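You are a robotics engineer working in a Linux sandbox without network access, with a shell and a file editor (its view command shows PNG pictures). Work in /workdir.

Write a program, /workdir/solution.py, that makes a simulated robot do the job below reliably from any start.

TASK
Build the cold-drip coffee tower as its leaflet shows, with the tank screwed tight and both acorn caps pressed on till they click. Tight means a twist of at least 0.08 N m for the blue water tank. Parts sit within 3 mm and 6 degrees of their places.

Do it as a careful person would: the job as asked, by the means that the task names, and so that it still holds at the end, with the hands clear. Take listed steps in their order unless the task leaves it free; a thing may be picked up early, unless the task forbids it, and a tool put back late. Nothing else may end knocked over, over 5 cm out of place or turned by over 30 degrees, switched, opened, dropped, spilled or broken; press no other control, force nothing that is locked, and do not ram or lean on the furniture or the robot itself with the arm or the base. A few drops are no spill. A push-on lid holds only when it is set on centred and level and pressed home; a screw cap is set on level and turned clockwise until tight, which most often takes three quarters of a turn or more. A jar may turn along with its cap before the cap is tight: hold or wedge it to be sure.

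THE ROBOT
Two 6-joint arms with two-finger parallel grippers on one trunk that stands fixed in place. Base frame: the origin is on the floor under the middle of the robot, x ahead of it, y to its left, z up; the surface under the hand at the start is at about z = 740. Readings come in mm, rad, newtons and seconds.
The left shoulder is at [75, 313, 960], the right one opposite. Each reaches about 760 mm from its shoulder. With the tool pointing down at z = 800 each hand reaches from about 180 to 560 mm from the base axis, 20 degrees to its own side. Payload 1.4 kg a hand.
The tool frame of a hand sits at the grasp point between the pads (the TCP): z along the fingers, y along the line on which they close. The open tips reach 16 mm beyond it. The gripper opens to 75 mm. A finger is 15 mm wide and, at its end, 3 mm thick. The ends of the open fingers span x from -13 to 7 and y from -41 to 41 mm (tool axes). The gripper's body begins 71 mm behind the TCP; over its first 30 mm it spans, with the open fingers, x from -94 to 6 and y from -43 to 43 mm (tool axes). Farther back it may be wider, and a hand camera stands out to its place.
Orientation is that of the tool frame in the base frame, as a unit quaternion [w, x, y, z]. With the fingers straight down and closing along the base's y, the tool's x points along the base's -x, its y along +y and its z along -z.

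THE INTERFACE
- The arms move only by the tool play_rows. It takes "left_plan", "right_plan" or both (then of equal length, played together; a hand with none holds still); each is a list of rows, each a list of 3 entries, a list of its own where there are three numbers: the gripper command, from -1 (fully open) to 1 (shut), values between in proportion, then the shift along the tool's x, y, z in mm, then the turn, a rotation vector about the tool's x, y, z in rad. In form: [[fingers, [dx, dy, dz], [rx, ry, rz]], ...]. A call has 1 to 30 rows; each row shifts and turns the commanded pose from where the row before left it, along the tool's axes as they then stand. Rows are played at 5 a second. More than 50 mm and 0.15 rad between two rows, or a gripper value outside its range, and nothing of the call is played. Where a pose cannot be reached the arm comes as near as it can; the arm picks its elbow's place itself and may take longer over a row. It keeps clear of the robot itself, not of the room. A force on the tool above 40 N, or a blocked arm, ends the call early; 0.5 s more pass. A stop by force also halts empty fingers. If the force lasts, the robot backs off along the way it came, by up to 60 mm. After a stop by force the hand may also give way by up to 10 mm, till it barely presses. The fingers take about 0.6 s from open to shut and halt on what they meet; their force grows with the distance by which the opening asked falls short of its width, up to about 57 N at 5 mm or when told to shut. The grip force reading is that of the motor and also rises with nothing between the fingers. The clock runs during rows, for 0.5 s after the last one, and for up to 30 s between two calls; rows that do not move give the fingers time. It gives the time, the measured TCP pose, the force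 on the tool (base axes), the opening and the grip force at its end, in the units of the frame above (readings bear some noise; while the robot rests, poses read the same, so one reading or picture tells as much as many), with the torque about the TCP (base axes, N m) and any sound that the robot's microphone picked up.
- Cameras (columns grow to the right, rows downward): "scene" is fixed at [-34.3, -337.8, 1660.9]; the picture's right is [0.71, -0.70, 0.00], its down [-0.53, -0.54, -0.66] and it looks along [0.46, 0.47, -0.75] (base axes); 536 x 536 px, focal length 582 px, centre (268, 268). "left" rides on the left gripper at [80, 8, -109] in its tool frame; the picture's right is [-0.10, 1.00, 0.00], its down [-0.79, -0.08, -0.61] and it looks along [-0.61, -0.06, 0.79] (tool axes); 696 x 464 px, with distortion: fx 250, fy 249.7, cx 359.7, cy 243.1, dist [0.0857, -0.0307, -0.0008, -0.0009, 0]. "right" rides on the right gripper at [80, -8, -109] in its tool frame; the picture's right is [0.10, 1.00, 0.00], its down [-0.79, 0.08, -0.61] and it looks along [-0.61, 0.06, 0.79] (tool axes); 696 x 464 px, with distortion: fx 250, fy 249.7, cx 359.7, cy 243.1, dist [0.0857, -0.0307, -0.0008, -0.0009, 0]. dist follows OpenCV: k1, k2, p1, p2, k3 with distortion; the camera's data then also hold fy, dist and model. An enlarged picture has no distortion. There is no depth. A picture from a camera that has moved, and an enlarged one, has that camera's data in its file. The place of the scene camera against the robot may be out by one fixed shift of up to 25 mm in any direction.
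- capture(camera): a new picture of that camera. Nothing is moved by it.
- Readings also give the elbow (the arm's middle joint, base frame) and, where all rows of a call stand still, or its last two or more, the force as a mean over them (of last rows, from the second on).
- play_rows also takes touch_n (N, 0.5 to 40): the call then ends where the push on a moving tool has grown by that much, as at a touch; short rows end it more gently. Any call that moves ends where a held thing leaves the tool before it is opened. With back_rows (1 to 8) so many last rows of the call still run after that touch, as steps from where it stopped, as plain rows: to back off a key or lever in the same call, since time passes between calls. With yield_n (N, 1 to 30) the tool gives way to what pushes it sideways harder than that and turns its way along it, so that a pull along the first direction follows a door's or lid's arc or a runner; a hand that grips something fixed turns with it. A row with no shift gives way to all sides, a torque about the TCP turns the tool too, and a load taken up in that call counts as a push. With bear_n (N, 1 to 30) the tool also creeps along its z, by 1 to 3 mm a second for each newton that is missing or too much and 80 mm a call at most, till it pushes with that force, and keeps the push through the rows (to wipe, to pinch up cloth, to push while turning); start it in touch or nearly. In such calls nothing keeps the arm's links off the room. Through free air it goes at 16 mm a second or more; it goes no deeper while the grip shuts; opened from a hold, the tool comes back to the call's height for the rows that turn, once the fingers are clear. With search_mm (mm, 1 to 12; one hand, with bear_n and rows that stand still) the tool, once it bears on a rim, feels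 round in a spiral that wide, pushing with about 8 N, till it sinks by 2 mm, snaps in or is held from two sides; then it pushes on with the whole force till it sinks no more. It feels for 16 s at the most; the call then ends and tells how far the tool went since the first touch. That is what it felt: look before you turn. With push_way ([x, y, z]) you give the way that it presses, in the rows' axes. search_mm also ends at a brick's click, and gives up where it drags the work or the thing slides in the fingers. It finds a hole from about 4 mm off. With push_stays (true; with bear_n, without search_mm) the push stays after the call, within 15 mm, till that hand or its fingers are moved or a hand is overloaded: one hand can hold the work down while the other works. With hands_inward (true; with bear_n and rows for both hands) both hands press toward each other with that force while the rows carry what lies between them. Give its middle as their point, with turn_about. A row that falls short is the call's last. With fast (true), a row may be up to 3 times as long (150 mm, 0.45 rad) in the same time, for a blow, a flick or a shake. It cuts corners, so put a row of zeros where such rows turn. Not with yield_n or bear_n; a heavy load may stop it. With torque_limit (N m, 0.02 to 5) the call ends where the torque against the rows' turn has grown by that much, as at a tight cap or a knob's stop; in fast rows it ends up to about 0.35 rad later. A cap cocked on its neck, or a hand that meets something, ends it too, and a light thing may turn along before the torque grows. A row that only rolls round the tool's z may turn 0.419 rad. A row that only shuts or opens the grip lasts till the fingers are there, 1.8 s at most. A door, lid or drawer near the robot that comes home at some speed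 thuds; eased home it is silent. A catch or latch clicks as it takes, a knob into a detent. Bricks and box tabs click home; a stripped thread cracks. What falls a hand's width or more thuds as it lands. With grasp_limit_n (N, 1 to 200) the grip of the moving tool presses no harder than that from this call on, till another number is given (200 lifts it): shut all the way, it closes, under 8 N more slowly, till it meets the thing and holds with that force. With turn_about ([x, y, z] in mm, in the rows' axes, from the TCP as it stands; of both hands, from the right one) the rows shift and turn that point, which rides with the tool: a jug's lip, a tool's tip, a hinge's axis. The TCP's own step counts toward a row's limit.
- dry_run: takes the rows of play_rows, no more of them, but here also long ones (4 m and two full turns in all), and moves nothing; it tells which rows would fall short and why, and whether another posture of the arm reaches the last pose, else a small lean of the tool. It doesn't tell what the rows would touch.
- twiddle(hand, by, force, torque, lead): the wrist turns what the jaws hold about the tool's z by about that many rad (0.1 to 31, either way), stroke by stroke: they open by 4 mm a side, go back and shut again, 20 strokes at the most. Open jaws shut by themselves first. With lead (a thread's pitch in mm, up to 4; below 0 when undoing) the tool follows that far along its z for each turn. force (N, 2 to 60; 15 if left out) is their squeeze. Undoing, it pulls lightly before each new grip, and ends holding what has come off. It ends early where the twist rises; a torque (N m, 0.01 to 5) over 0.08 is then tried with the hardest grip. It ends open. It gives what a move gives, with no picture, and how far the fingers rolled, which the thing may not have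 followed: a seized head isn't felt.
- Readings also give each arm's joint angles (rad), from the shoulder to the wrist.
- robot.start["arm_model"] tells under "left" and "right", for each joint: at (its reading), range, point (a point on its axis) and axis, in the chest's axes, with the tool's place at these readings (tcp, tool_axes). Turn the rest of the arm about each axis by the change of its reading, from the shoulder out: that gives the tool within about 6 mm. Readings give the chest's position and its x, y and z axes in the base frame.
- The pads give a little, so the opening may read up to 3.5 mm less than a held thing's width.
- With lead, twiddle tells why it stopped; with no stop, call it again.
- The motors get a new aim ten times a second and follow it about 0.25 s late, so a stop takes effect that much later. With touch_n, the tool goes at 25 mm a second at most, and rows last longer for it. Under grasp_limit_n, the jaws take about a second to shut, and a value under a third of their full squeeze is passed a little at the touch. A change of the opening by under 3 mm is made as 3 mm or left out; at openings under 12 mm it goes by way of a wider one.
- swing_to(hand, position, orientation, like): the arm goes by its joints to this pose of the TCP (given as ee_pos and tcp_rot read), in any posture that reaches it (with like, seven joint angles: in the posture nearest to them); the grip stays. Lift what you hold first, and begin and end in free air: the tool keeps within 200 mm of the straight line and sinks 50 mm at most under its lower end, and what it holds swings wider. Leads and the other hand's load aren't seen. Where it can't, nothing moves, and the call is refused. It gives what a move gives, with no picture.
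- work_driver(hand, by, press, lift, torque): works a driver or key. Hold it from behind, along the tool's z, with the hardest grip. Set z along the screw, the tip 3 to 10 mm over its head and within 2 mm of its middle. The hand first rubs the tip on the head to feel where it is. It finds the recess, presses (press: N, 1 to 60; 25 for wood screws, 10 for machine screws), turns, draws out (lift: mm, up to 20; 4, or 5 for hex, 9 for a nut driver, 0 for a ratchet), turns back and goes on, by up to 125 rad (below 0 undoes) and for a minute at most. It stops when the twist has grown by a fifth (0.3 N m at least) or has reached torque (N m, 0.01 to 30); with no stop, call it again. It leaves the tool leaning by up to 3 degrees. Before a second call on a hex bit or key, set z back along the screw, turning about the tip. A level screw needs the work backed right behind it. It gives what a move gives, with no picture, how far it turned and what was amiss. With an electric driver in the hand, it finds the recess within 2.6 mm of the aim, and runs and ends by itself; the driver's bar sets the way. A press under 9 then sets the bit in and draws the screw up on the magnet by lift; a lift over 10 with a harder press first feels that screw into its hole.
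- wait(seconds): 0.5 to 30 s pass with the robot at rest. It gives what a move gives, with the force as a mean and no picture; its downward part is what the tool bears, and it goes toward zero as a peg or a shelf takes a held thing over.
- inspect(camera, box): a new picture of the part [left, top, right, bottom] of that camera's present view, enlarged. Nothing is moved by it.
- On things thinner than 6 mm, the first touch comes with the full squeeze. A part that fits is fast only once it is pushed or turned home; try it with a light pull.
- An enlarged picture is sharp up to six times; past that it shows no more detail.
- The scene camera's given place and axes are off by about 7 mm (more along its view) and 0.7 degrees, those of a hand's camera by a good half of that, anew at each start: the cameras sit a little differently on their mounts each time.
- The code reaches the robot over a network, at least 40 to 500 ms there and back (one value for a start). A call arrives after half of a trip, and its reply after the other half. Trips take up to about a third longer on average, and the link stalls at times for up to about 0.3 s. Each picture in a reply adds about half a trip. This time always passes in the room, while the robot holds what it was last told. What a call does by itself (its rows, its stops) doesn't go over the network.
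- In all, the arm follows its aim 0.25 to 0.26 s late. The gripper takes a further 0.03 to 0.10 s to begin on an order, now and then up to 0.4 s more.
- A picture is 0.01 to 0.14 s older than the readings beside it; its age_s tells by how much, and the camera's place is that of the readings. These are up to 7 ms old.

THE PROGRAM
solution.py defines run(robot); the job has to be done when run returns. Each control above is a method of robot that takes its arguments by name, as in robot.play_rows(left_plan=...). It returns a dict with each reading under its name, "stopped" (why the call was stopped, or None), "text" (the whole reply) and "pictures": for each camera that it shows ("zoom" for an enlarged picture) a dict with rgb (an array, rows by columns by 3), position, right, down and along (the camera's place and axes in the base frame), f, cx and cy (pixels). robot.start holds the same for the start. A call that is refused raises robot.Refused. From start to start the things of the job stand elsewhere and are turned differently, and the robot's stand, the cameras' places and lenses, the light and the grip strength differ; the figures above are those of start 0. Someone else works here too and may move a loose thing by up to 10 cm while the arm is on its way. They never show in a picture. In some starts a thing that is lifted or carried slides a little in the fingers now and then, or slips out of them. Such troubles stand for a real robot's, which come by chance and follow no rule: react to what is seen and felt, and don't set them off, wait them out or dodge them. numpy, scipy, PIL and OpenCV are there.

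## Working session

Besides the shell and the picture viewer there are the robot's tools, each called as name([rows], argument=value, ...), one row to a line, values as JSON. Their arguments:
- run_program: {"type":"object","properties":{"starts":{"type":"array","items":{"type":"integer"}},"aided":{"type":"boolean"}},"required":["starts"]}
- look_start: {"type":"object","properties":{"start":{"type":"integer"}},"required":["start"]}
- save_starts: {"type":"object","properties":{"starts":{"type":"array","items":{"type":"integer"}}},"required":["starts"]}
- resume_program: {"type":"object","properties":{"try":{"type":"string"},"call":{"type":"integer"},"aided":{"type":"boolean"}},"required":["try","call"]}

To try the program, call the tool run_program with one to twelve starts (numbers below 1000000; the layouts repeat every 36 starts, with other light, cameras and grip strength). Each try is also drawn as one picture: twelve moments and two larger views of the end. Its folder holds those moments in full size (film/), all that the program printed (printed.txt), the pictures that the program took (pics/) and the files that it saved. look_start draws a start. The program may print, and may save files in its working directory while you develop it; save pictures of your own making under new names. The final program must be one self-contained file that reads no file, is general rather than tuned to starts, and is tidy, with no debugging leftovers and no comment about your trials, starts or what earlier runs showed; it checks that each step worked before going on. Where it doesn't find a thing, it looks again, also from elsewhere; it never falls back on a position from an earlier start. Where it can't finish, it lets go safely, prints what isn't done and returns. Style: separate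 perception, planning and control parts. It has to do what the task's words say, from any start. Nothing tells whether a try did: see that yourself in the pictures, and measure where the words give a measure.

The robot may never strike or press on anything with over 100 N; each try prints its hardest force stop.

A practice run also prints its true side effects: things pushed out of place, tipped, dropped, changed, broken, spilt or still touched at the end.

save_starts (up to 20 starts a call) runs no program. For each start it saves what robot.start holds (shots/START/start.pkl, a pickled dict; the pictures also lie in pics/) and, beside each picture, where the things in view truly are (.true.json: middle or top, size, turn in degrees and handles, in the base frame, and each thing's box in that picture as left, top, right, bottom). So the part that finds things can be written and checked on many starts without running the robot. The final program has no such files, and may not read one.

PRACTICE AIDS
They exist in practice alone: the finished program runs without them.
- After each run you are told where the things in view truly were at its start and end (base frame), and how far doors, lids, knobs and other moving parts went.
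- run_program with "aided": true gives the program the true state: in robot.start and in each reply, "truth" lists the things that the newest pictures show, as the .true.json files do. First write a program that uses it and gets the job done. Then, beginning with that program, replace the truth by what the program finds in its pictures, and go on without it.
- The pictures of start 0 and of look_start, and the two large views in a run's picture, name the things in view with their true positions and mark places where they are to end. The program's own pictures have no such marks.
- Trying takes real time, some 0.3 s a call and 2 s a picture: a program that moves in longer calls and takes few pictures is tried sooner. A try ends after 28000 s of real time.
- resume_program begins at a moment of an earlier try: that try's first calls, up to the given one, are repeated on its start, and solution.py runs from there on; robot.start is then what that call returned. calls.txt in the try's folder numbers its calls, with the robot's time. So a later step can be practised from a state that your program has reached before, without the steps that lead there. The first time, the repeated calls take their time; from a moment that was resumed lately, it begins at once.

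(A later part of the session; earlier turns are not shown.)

```bash
cd /workdir && wc -l src/* && cat src/70_job.py
```

```text
  163 src/10_geometry.py
  211 src/20_shapes.py
  108 src/30_kit.py
  137 src/40_perception.py
  160 src/41_fit.py
  145 src/42_calibration.py
   56 src/43_finder.py
  167 src/44_scene.py
  212 src/50_planning.py
  139 src/60_control.py
  364 src/70_job.py
 1862 total


# ======================================================================================
# The job
# ======================================================================================

# Tool poses (x, y, z, then tilt, heading and roll in degrees) from which the cameras cover the table.
SURVEY = {
    "left": [(300, 330, 980, 10, 60, 10), (380, 270, 940, 0, 20, 0), (330, 190, 1030, 25, 15, -25),
             (370, 70, 950, 5, -35, 0), (480, 140, 960, 15, 25, 20), (430, 200, 1060, 35, -50, -30),
             (480, 330, 950, 15, -40, -20), (470, 460, 960, 20, 50, -10), (330, 380, 1040, 15, -15, 15),
             (360, 500, 950, 5, 5, 0)],
    "right": [(340, -260, 950, 5, 15, 0), (480, -230, 960, 20, 10, -15), (400, -200, 1060, 35, 65, 30),
              (500, -150, 960, 25, 60, 20), (360, -10, 1000, 15, 50, 15), (450, 20, 970, 25, 10, 0),
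              (470, -60, 960, 20, -10, -20), (380, -110, 940, 0, -15, 0), (300, -120, 970, 10, -25, -15),
              (330, -260, 1040, 20, 5, 15)],
}
WHOLE_VIEW, NEAR_VIEW = [0, 0, 696, 464], [165, 0, 555, 260]


def survey_poses(hand):
    return [tool_pose(row[:3], *np.multiply(row[3:], DEG)) for row in SURVEY[hand]]


class Builder:
    def __init__(self, robot):
        self.hands = {name: Hand(name, robot.start) for name in HANDS}
        self.arms = {name: Arm(robot, hand, list(self.hands.values())) for name, hand in self.hands.items()}
        self.scene = Scene(self.hands)
        self.eyes = Eyes(robot, self.scene)

    def other(self, arm):
        return self.arms[OTHER[arm.hand.name]]

    def rest_joints(self, arm):
        return arm.hand.joints_for(tool_pose((290, 420 * SIDE[arm.hand.name], 1020), 15 * DEG, 0))[0]

    def travel(self, arm, joints):
        """Takes an arm to a posture through free air."""
        arm.regain_step()
        route = Planner(self.scene, arm.hand).path(joints)
        if route is None:
            raise Setback(f"no free way for the {arm.hand.name} arm")
        arm.follow(route, Arm.BRISK)
        arm.hand.deviation = np.zeros(6)

    def go(self, arm, joints):
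        """Takes an arm to a posture once the other one is out of its way."""
        self.rest(self.other(arm))
        self.travel(arm, joints)

    def rest(self, arm):
        if travel(arm.hand.joints - self.rest_joints(arm)) > 40:
            self.travel(arm, self.rest_joints(arm))

    def survey(self):
        """Calibrates both arms and finds the kit."""
        wide, near = [], []
        self.arms["right"].follow([self.rest_joints(self.arms["right"])], Arm.BRISK)
        for name, arm in self.arms.items():
            for tool in survey_poses(name):
                arm.follow([solve_joints(name, tool)[0]], Arm.BRISK)
                posture = copy.copy(arm.hand)
                wide.append(self.eyes.view(posture, WHOLE_VIEW))
                near.append(self.eyes.view(posture, NEAR_VIEW))
            locate_camera(arm.hand, wide[-len(SURVEY[name]):])
        share, spots = Calibration(list(self.hands.values()), wide).solve()
        self.scene.add_leaflet(spots)
        self.scene.take_stock(near)
        self.seek()
        self.scene.add_holders()
        self.scene.begin_tower()

    def sweep(self, shift):
        """Views of the table from those poses of the survey, shifted, that the arms can take."""
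        views = []
        for name, arm in self.arms.items():
            for tool in survey_poses(name) if not self.scene.held_by(arm.hand) else []:
                joints, room = arm.hand.joints_for(shifted(tool, shift))
                if room > Planner.LEAST_ROOM and Planner(self.scene, arm.hand, [self.other(arm).hand]).is_roomy(joints):
                    arm.jaws = -1.0
                    self.go(arm, joints)
                    views.append(self.eyes.view(copy.copy(arm.hand), NEAR_VIEW))
        return views

    def seek(self):
        """Looks from new places till nothing of the kit is missing."""
        for shift in ((-15, 25, -10), (20, -30, -25)):
            if self.scene.missing():
                self.scene.take_stock(self.sweep(shift))
        if self.scene.missing():
            raise Setback(f"not found: {', '.join(self.scene.missing())}")

    def hold(self, arm, thing, doubt):
        """Notes that a thing rides with a hand, and by how much (mm) it may have slid between the jaws."""
        spread = (doubt, 0.4, doubt, 0.4 * doubt, 2 * doubt, 0.6 * doubt)
        thing.settle(thing.pose, spread, arm.hand, arm.hand.pose @ pose(PINCH))

    def check_standing(self, arm, thing, doubt=2.0):
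        self.scene.stand(thing, thing.pose, doubt)
        fit = self.eyes.look([arm.hand], apply(thing.pose, thing.shape.skin), [[thing]])
        if fit.support(thing) < 0.5:
            raise Lost(thing)

    def pick(self, arm, thing, tool):
        part = PARTS[thing.name]
        grip = inverse(thing.pose) @ tool
        arm.jaws = 1 - 2 * open_width(thing) / FULL_OPENING
        self.go(arm, arm.hand.joints_for(backed_off(tool))[0])
        self.check_standing(arm, thing)
        arm.steer(thing.pose @ grip, PINCH, 1.2, 1.0)
        arm.shut(part.squeeze)
        self.check_grip(arm, thing)
        local = inverse(arm.hand.pose) @ thing.pose
        thing.settle(arm.hand.pose @ shifted(local, (0, -apply(local, apply(grip, PINCH))[1], 0)), np.zeros(6))
        self.hold(arm, thing, 2.0)
        arm.slide(shifted(arm.hand.pose, LIFT * UP))
        self.check_held(arm, thing)

    def check_grip(self, arm, thing):
        if not -4.5 < arm.hand.opening - PARTS[thing.name].width < 2.5:
            raise Lost(thing)

    def check_held(self, arm, thing):
        self.check_grip(arm, thing)
        self.hold(arm, thing, 2.0)
        fit = self.eyes.look([arm.hand], apply(thing.pose, thing.shape.skin), [[thing]])
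        if fit.support(thing) < 0.35:
            raise Setback(f"the {thing.name} isn't seen in the hand")

    def look_at_tower(self, arm, thing, step, doubt=1.0):
        """Measures the tower and the part for a step with both cameras; gives the part's way to its seat."""
        self.scene.straighten()
        if thing.parent is arm.hand:
            self.check_grip(arm, thing)
            self.hold(arm, thing, doubt)
        points = np.vstack([apply(frame, thing.shape.skin) for frame in (thing.pose, self.scene.seat(*step)[0])])
        tower = [part for part in self.scene.tower.values() if part is not thing and part.name not in BURIED]
        fit = self.eyes.look([arm.hand, self.other(arm).hand], points, [tower, [thing]])
        if fit.support(*tower) < 0.3:
            raise Setback("the tower isn't seen")
        if fit.support(thing) < 0.35:
            raise Setback(f"the {thing.name} isn't seen at the tower")
        return self.scene.seat(*step)[0][:3, 3] - thing.position

    def watch(self, arm, thing, seat, host):
        """Brings the other hand's camera to where it sees a thing and its seat from the side."""
        helper, part = self.other(arm), PARTS[thing.name]
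        mouth = apply(seat, circle(min(thing.shape.radius, 25), part.depth + 3, 8)[:, :3])
        screens = arm.hand.solids() + [(body.shape, body.pose) for body in self.scene.things if body not in (thing, host)]
        planner = Planner(self.scene, helper.hand)
        seated = shifted(arm.hand.pose, seat[:3, 3] - thing.position)
        swings = np.arange(-60, 61, 30) * DEG if thing.name == "tank" else [0]
        for tool in [backed_off(seated), *(turned(seated, swing * UP, seat[:3, 3]) for swing in swings)]:
            planner.avoid(arm.hand.at(arm.hand.joints_for(tool)[0]))
        joints = planner.watch_post(mouth, screens, (arm.hand.pose @ arm.hand.mount)[:3, 3])
        if joints is None:
            raise Setback("no place to watch from")
        helper.jaws = -1.0
        self.travel(helper, joints)

    def tool_for(self, arm, thing, step, height):
        """The tool's pose that has a held thing upright at a height over its seat."""
        seat, period = self.scene.seat(*step)[0], PARTS[thing.name].period
        yaw = yaw_of(upright(thing.pose))
        if period:
            yaw += wrapped(yaw_of(seat) - yaw, period)
        return pose(seat[:3, 3] + height * UP, yaw * UP) @ inverse(thing.pose) @ arm.hand.pose

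    def station(self, step):
        part = PARTS[step[0]]
        return Station(self.scene.seat(*step)[0], part.depth + HOVER, part.period, True)

    def carry(self, arm, thing, station):
        """Brings a held thing over a station."""
        grip = inverse(thing.pose) @ arm.hand.pose
        tool = Planner(self.scene, arm.hand, [thing, self.other(arm).hand]).best_turn(thing, grip, station)[1]
        if tool is None:
            raise Setback(f"the {thing.name} can't be put down as it is held")
        rise = station.frame[2, 3] + station.rise - (tool @ inverse(grip))[2, 3]
        self.go(arm, arm.hand.joints_for(shifted(tool, rise * UP))[0])

    def set_down(self, arm, thing, station):
        """Stands a held thing on the table."""
        self.carry(arm, thing, station)
        self.check_held(arm, thing)
        frame = pose(station.frame[:3, 3], upright(thing.pose)[:3, :3])
        tool = frame @ inverse(thing.pose) @ arm.hand.pose
        arm.steer(shifted(tool, 5 * UP), PINCH, 3, 2)
        arm.slide(shifted(tool, -4 * UP), Arm.CREEP)
        arm.open(open_width(thing))
        self.scene.stand(thing, frame)
        arm.slide(backed_off(arm.hand.pose))

    def lower(self, arm, thing, step, height):
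        """Lowers a held thing to a height over its seat; gives the way that it is then seen to have left."""
        mouth = self.scene.seat(*step)[0][2, 3] + PARTS[thing.name].entry
        arm.lower(self.tool_for(arm, thing, step, height), apply(inverse(arm.hand.pose), thing.position), mouth)
        return self.look_at_tower(arm, thing, step)

    def insert(self, arm, thing, step):
        """Lowers a held thing into its seat, checking on it just over the mouth, just inside it and at the end."""
        part = PARTS[thing.name]
        self.look_at_tower(arm, thing, step, 2.0)
        for _ in range(6):
            end = drop_height(thing.name, inverse(thing.pose) @ arm.hand.pose)
            arm.slide(self.tool_for(arm, thing, step, part.depth + 12))
            way = self.lower(arm, thing, step, part.entry + 7)
            if -way[2] > part.entry + 4 and norm(way[:2]) > 1:
                self.lower(arm, thing, step, part.entry + 3)
            way = self.lower(arm, thing, step, max(part.entry - 5, end))
            if end + 1 < -way[2] < part.entry - 2:
                way = self.lower(arm, thing, step, end - 0.5)
            if -way[2] < end + 1.5 + part.proud and norm(way[:2]) < 3:
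                return
            arm.slide(shifted(arm.hand.pose, (part.depth + HOVER + way[2]) * UP))
            self.look_at_tower(arm, thing, step, 2.0)
        raise Setback(f"the {thing.name} doesn't go in")

    def press(self, arm, point, hardest):
        """Pushes down at a point on the tool, ever harder, till something snaps; tells whether it did."""
        tool, push, arm.heard = arm.hand.pose, 0, ""
        while push < hardest and not arm.heard:
            arm.bear(3, point, tool)
            push += 3
        arm.follow([arm.hand.joints], Arm.GENTLE)
        return "snap" in arm.heard or "click" in arm.heard

    def press_dome(self, arm, cap, step):
        """Presses a cap that sits on its pin home with the fingertips."""
        tool = shifted(arm.hand.pose, cap.position + (cap.shape.height - 1) * UP - apply(arm.hand.pose, FINGERTIP))
        arm.shut(10)
        arm.slide(shifted(tool, 25 * UP))
        arm.slide(shifted(tool, 12 * UP))
        arm.lower(shifted(tool, -4 * UP), FINGERTIP, apply(tool, FINGERTIP)[2])
        clicked = self.press(arm, FINGERTIP, 33)
        arm.slide(backed_off(arm.hand.pose))
        arm.open(open_width(cap))
        self.look_at_tower(arm, cap, step)
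        return clicked

    def screw_tight(self, arm, tank, step):
        planner = Planner(self.scene, arm.hand, [tank])
        first, last = planner.swing(tank, 1), planner.swing(tank, -1)
        foot = apply(inverse(arm.hand.pose), tank.position)
        tool, angle = self.tool_for(arm, tank, step, 2), 0.0
        print("   swing", first / DEG, last / DEG)
        base = self.scene.tower["base", 0]
        yaw = yaw_of(base.pose)
        for stroke in range(9):
            arm.bear(3, foot, tool)
            count = int((angle - last) / (15 * DEG)) + 1
            for _ in range(count):
                tool = arm.turn((last - angle) / count, foot, tool)
                lag = (arm.command - arm.hand.joints) * 1000
                print("   turn", arm.miss(tool, foot), lag)
                if abs(lag[5]) > 35:
                    break
            self.look_at_tower(arm, tank, step)
            print("   base turned", (yaw_of(base.pose) - yaw) / DEG)
            if abs(yaw_of(base.pose) - yaw) > 4 * DEG or abs(lag[5]) > 35:
                return
            arm.follow([arm.hand.joints], Arm.GENTLE)
            arm.open(FULL_OPENING)
            tools = [turned(tool, swing * UP, apply(tool, foot)) for swing in np.linspace(0, first - last, 20)]
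            arm.trace(tools, Arm.BRISK)
            tool, angle = tools[-1], first
            arm.steer(tool, PINCH, 1.2, 2.0)
            arm.shut(15)

    def let_go(self, arm, thing, step):
        """Leaves a thing in its seat, and checks that it sits there."""
        arm.shut(3)
        arm.open(open_width(thing))
        self.scene.tower[step] = thing
        self.scene.straighten()
        arm.slide(backed_off(arm.hand.pose))
        self.look_at_tower(arm, thing, step)

    def draw(self, arm, shelf, pull):
        """Draws a shelf along its tray by its middle hole."""
        tool = Planner(self.scene, arm.hand, [shelf]).hook(shelf, pull)
        if tool is None:
            raise Setback(f"the {shelf.name} is out of reach")
        grip = inverse(shelf.pose) @ tool
        arm.jaws = -1.0
        self.go(arm, arm.hand.joints_for(shifted(tool, 35 * UP))[0])
        self.check_standing(arm, shelf)
        arm.shut(10)
        arm.steer(shifted(shelf.pose @ grip, 14 * UP), PINCH, 1.5, 3)
        arm.steer(shelf.pose @ grip, PINCH, 3, 1.5, tries=4)
        arm.slide(shifted(shelf.pose @ grip, pull))
        self.scene.stand(shelf, shifted(shelf.pose, pull))
        arm.slide(shifted(arm.hand.pose, 45 * UP))
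        arm.open(FULL_OPENING)
        self.check_standing(arm, shelf, 6)

    def relay(self, thing, step):
        """Brings a thing to where the left hand can take it."""
        name, end = step
        if name == "square-hole shelf" and thing.position[2] > TABLE_Z + 6:
            near_end = min(apply(self.scene.tray, [(0, 63, 12), (0, -63, 12)]), key=lambda end: end[0])
            if norm(near_end - thing.position) > 30:
                return self.draw(self.arms["left"], thing, (near_end - thing.position) * LEVEL)
        if name.endswith("post"):
            if end < 0:
                raise Setback(f"the {name} is out of reach")
            self.build((name, -end))
            post = self.scene.tower.pop((name, -end))
            return self.scene.stand(post, post.pose)
        for arm in reversed(self.arms.values()):
            planner = Planner(self.scene, arm.hand, [thing, self.other(arm).hand])
            for station in planner.free_spots(thing)[:40] if planner.best_grip(thing) is not None else []:
                tool = planner.best_grip(thing, station)
                if tool is not None:
                    self.pick(arm, thing, tool)
                    return self.set_down(arm, thing, station)
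        raise Setback(f"the {name} is out of reach")

    def fetch(self, step):
        """Takes the part for a step into a hand that can put it in."""
        for _ in range(3):
            things = sorted(self.scene.loose(step[0]), key=lambda thing: norm(thing.position - SHOULDER["left"]))
            for arm, thing in itertools.product(self.arms.values(), things):
                tool = Planner(self.scene, arm.hand, [thing, self.other(arm).hand]).best_grip(thing, self.station(step))
                if tool is not None:
                    self.pick(arm, thing, tool)
                    return arm, thing
            self.relay(things[0], step)
        raise Setback(f"the {step[0]} is out of reach")

    def build(self, step):
        arm, thing = self.fetch(step)
        self.carry(arm, thing, self.station(step))
        self.watch(arm, thing, *self.scene.seat(*step))
        self.insert(arm, thing, step)
        clicked = False
        if thing.name == "acorn cap" and step[1] > 0:
            clicked = self.press(arm, apply(inverse(arm.hand.pose), thing.position), 21)
        if thing.name == "tank":
            self.screw_tight(arm, thing, step)
            arm.follow([arm.hand.joints], Arm.GENTLE)
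        self.let_go(arm, thing, step)
        if thing.name == "acorn cap" and not clicked:
            self.press_dome(arm, thing, step)

    def recover(self, setback):
        """Gets the hands clear after a setback, and finds again what has been lost."""
        if isinstance(setback, Lost):
            self.scene.things.remove(setback.thing)
        for arm in self.arms.values():
            if not self.scene.held_by(arm.hand) and arm.jaws > 0.99:
                arm.open(min(arm.hand.opening + 2 * JAW_GAP, FULL_OPENING))
                arm.slide(backed_off(arm.hand.pose))
        self.seek()

    def accomplish(self, step):
        for _ in range(3):
            try:
                return self.build(step)
            except Lost as setback:
                print(setback)
                self.recover(setback)
        raise Setback(f"the {step[0]} can't be put in")
```

```bash
cd /workdir && cat src/60_control.py
```

```text
# ======================================================================================
# Control: the joints are springs with friction, so the command has to lead the wanted pose
# ======================================================================================

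class Arm:
    """Moves one hand by rows, and keeps track of the joint angles that it is commanded to."""
    STIFFNESS = np.array([80.0, 80.0, 80.0, 10.0, 10.0, 10.0]) * 1000
    FRICTION_LAG = np.array([4.0, 12.0, 7.0, 7.0, 4.0, 4.0]) / 1000
    BRISK, GENTLE, CREEP = 36.0, 12.0, 4.0  # mm a row
    GAIN = 0.45  # the share of a miss that one call corrects
    STRIDE, STALL = 2.5, 9.0  # a step down, and how far the tool falls behind when something holds it up
    MM_PER_RAD = 300.0
    MOST_ROWS = 30

    def __init__(self, robot, hand, hands):
        self.robot, self.hand, self.hands = robot, hand, hands
        self.command, self.jaws, self.in_step = hand.joints, -1.0, True
        self.trim, self.heard = np.zeros(6), ""

    def call(self, control, **arguments):
        reply = getattr(self.robot, control)(**arguments)
        for hand in self.hands:
            hand.read(reply)
        self.heard += str(reply.get("heard", ""))
        return reply

    def steps(self, route):
        """The tool's steps, in its own axes, between sets of joint angles."""
        tools = [forward(self.hand.name, joints) for joints in route]
        return [inverse(first) @ last for first, last in zip(tools, tools[1:])]

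    def play(self, commands, **options):
        """Plays a row for each set of joint angles; a call that ends early leaves the command where the arm is."""
        name, commands = self.hand.name, np.clip(commands, JOINT_LOW + 0.005, JOINT_HIGH - 0.005)
        for start in range(0, len(commands), self.MOST_ROWS):
            some = commands[start:start + self.MOST_ROWS]
            rows = [[self.jaws, step[:3, 3].tolist(), rotvec(step).tolist()] for step in self.steps([self.command, *some])]
            reply = self.call("play_rows", **{f"{name}_plan": rows}, **options)
            self.command = some[-1]
            if reply["stopped"] or "out of reach" in reply["text"]:
                self.command, self.in_step = self.hand.joints, False
                raise Setback(f"the {name} arm stopped: {reply['stopped'] or 'out of reach'}")

    def follow(self, route, pace):
        """Goes through sets of joint angles, easing in and out."""
        route = np.vstack([np.linspace(first, last, 8) for first, last in zip([self.command, *route], route)])
        lengths = [max(norm(step[:3, 3]), self.MM_PER_RAD * norm(rotvec(step))) for step in self.steps(route)]
        marks = np.r_[0, np.cumsum(np.add(lengths, 1e-6))]
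        count = int(marks[-1] / pace) + 3
        strides = np.minimum(np.minimum(np.arange(count), np.arange(count)[::-1]) + 1, 3)
        reached = np.cumsum(strides) / strides.sum() * marks[-1]
        self.play(np.array([np.interp(reached, marks, angles) for angles in route.T]).T)

    def regain_step(self):
        """Makes the command known again after a call has ended early; the hand has to be in free air."""
        if not self.in_step:
            tool = forward(self.hand.name, self.hand.joints)
            self.command, self.in_step = self.hand.joints, True
            self.call("swing_to", hand=self.hand.name, position=tool[:3, 3].tolist(),
                      orientation=np.roll(Rotation.from_matrix(tool[:3, :3]).as_quat(), 1).tolist(),
                      like=np.insert(self.hand.joints, 2, 0).tolist())

    def trace(self, tools, pace):
        """Goes through poses, leading each joint by its friction and by what it has lately fallen short."""
        route = np.array([self.hand.joints_for(tool)[0] for tool in tools])
        self.follow(route + self.trim + self.FRICTION_LAG * np.tanh(np.gradient(route, axis=0) * len(route) / 0.005), pace)
        self.trim = self.trim + 0.15 * np.clip(route[-1] - self.hand.joints, -0.012, 0.012)

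    def slide(self, tool, pace=GENTLE):
        """Goes in a straight line to a pose."""
        self.trace([blend(self.hand.pose, tool, share) for share in np.linspace(0, 1, 6)], pace)

    def jacobian(self, point):
        """How a point that rides with the tool moves with the joints."""
        twists = self.hand.joint_twists()
        return twists[:3] + np.cross(twists[3:].T, apply(self.hand.pose, point)).T

    def correction(self, shift, point, tool):
        """The least change of the joints that shifts a point on the tool, while the tool turns toward a pose."""
        rows = np.vstack([self.jacobian(point), self.hand.joint_twists()[3:]])
        wanted = np.r_[shift, self.GAIN * rotvec(tool @ inverse(self.hand.pose))]
        return np.linalg.solve(rows.T @ rows + np.eye(6), rows.T @ wanted)

    def nudge(self, shift, point, tool):
        self.play([self.command + self.correction(shift, point, tool)])

    def bear(self, push, point, tool):
        """Pushes down harder by some newtons at a point on the tool, and keeps it over where a pose has it."""
        lead = -push * self.jacobian(point)[2] / self.STIFFNESS
        self.follow([self.command + lead + self.correction(self.GAIN * self.miss(tool, point) * LEVEL, point, tool)], self.GENTLE)

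    def turn(self, angle, point, tool):
        """Turns the tool on from a pose about the upright through a point on it, and gives the new pose."""
        goal = turned(tool, angle * UP, apply(tool, point))
        step = self.hand.joints_for(goal)[0] - self.hand.joints_for(tool)[0]
        self.follow([self.command + step + self.correction(self.GAIN * self.miss(tool, point) * LEVEL, point, tool)], self.BRISK)
        return goal

    def miss(self, tool, point):
        """The way from a point on the tool to where a pose has it."""
        return apply(tool, point) - apply(self.hand.pose, point)

    def steer(self, tool, point, across, high, tries=14):
        """Brings a point on the tool to where a pose has it, within tolerances across and in height."""
        self.slide(tool)
        for _ in range(tries):
            miss = self.miss(tool, point)
            if norm(miss[:2]) < across and abs(miss[2]) < high:
                return True
            self.nudge(miss * (0.6, 0.6, 0.9), point, tool)
        return False

    def lower(self, tool, point, mouth):
        """Lowers a point on the tool to where a pose has it, most closely on line at the height of a mouth.

        Where something holds it up, it stops and takes the push off again. Tells whether it got there.
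        """
        behind = 0.0
        for _ in range(40):
            miss = self.miss(tool, point)
            if miss[2] > -0.5:
                return True
            if behind > self.STALL:
                break
            on_line = norm(miss[:2]) < 0.9 + 0.3 * abs(apply(self.hand.pose, point)[2] - mouth)
            self.nudge(self.GAIN * miss * LEVEL - self.STRIDE * on_line * UP, point, tool)
            behind = max(behind + self.STRIDE * on_line + miss[2] - self.miss(tool, point)[2], 0.0)
        self.nudge(behind * UP, point, tool)
        return False

    def open(self, width):
        self.jaws = 1 - 2 * width / FULL_OPENING
        self.play([self.command])

    def shut(self, squeeze):
        self.jaws = 1.0
        self.play([self.command] * 2, grasp_limit_n=squeeze)
```

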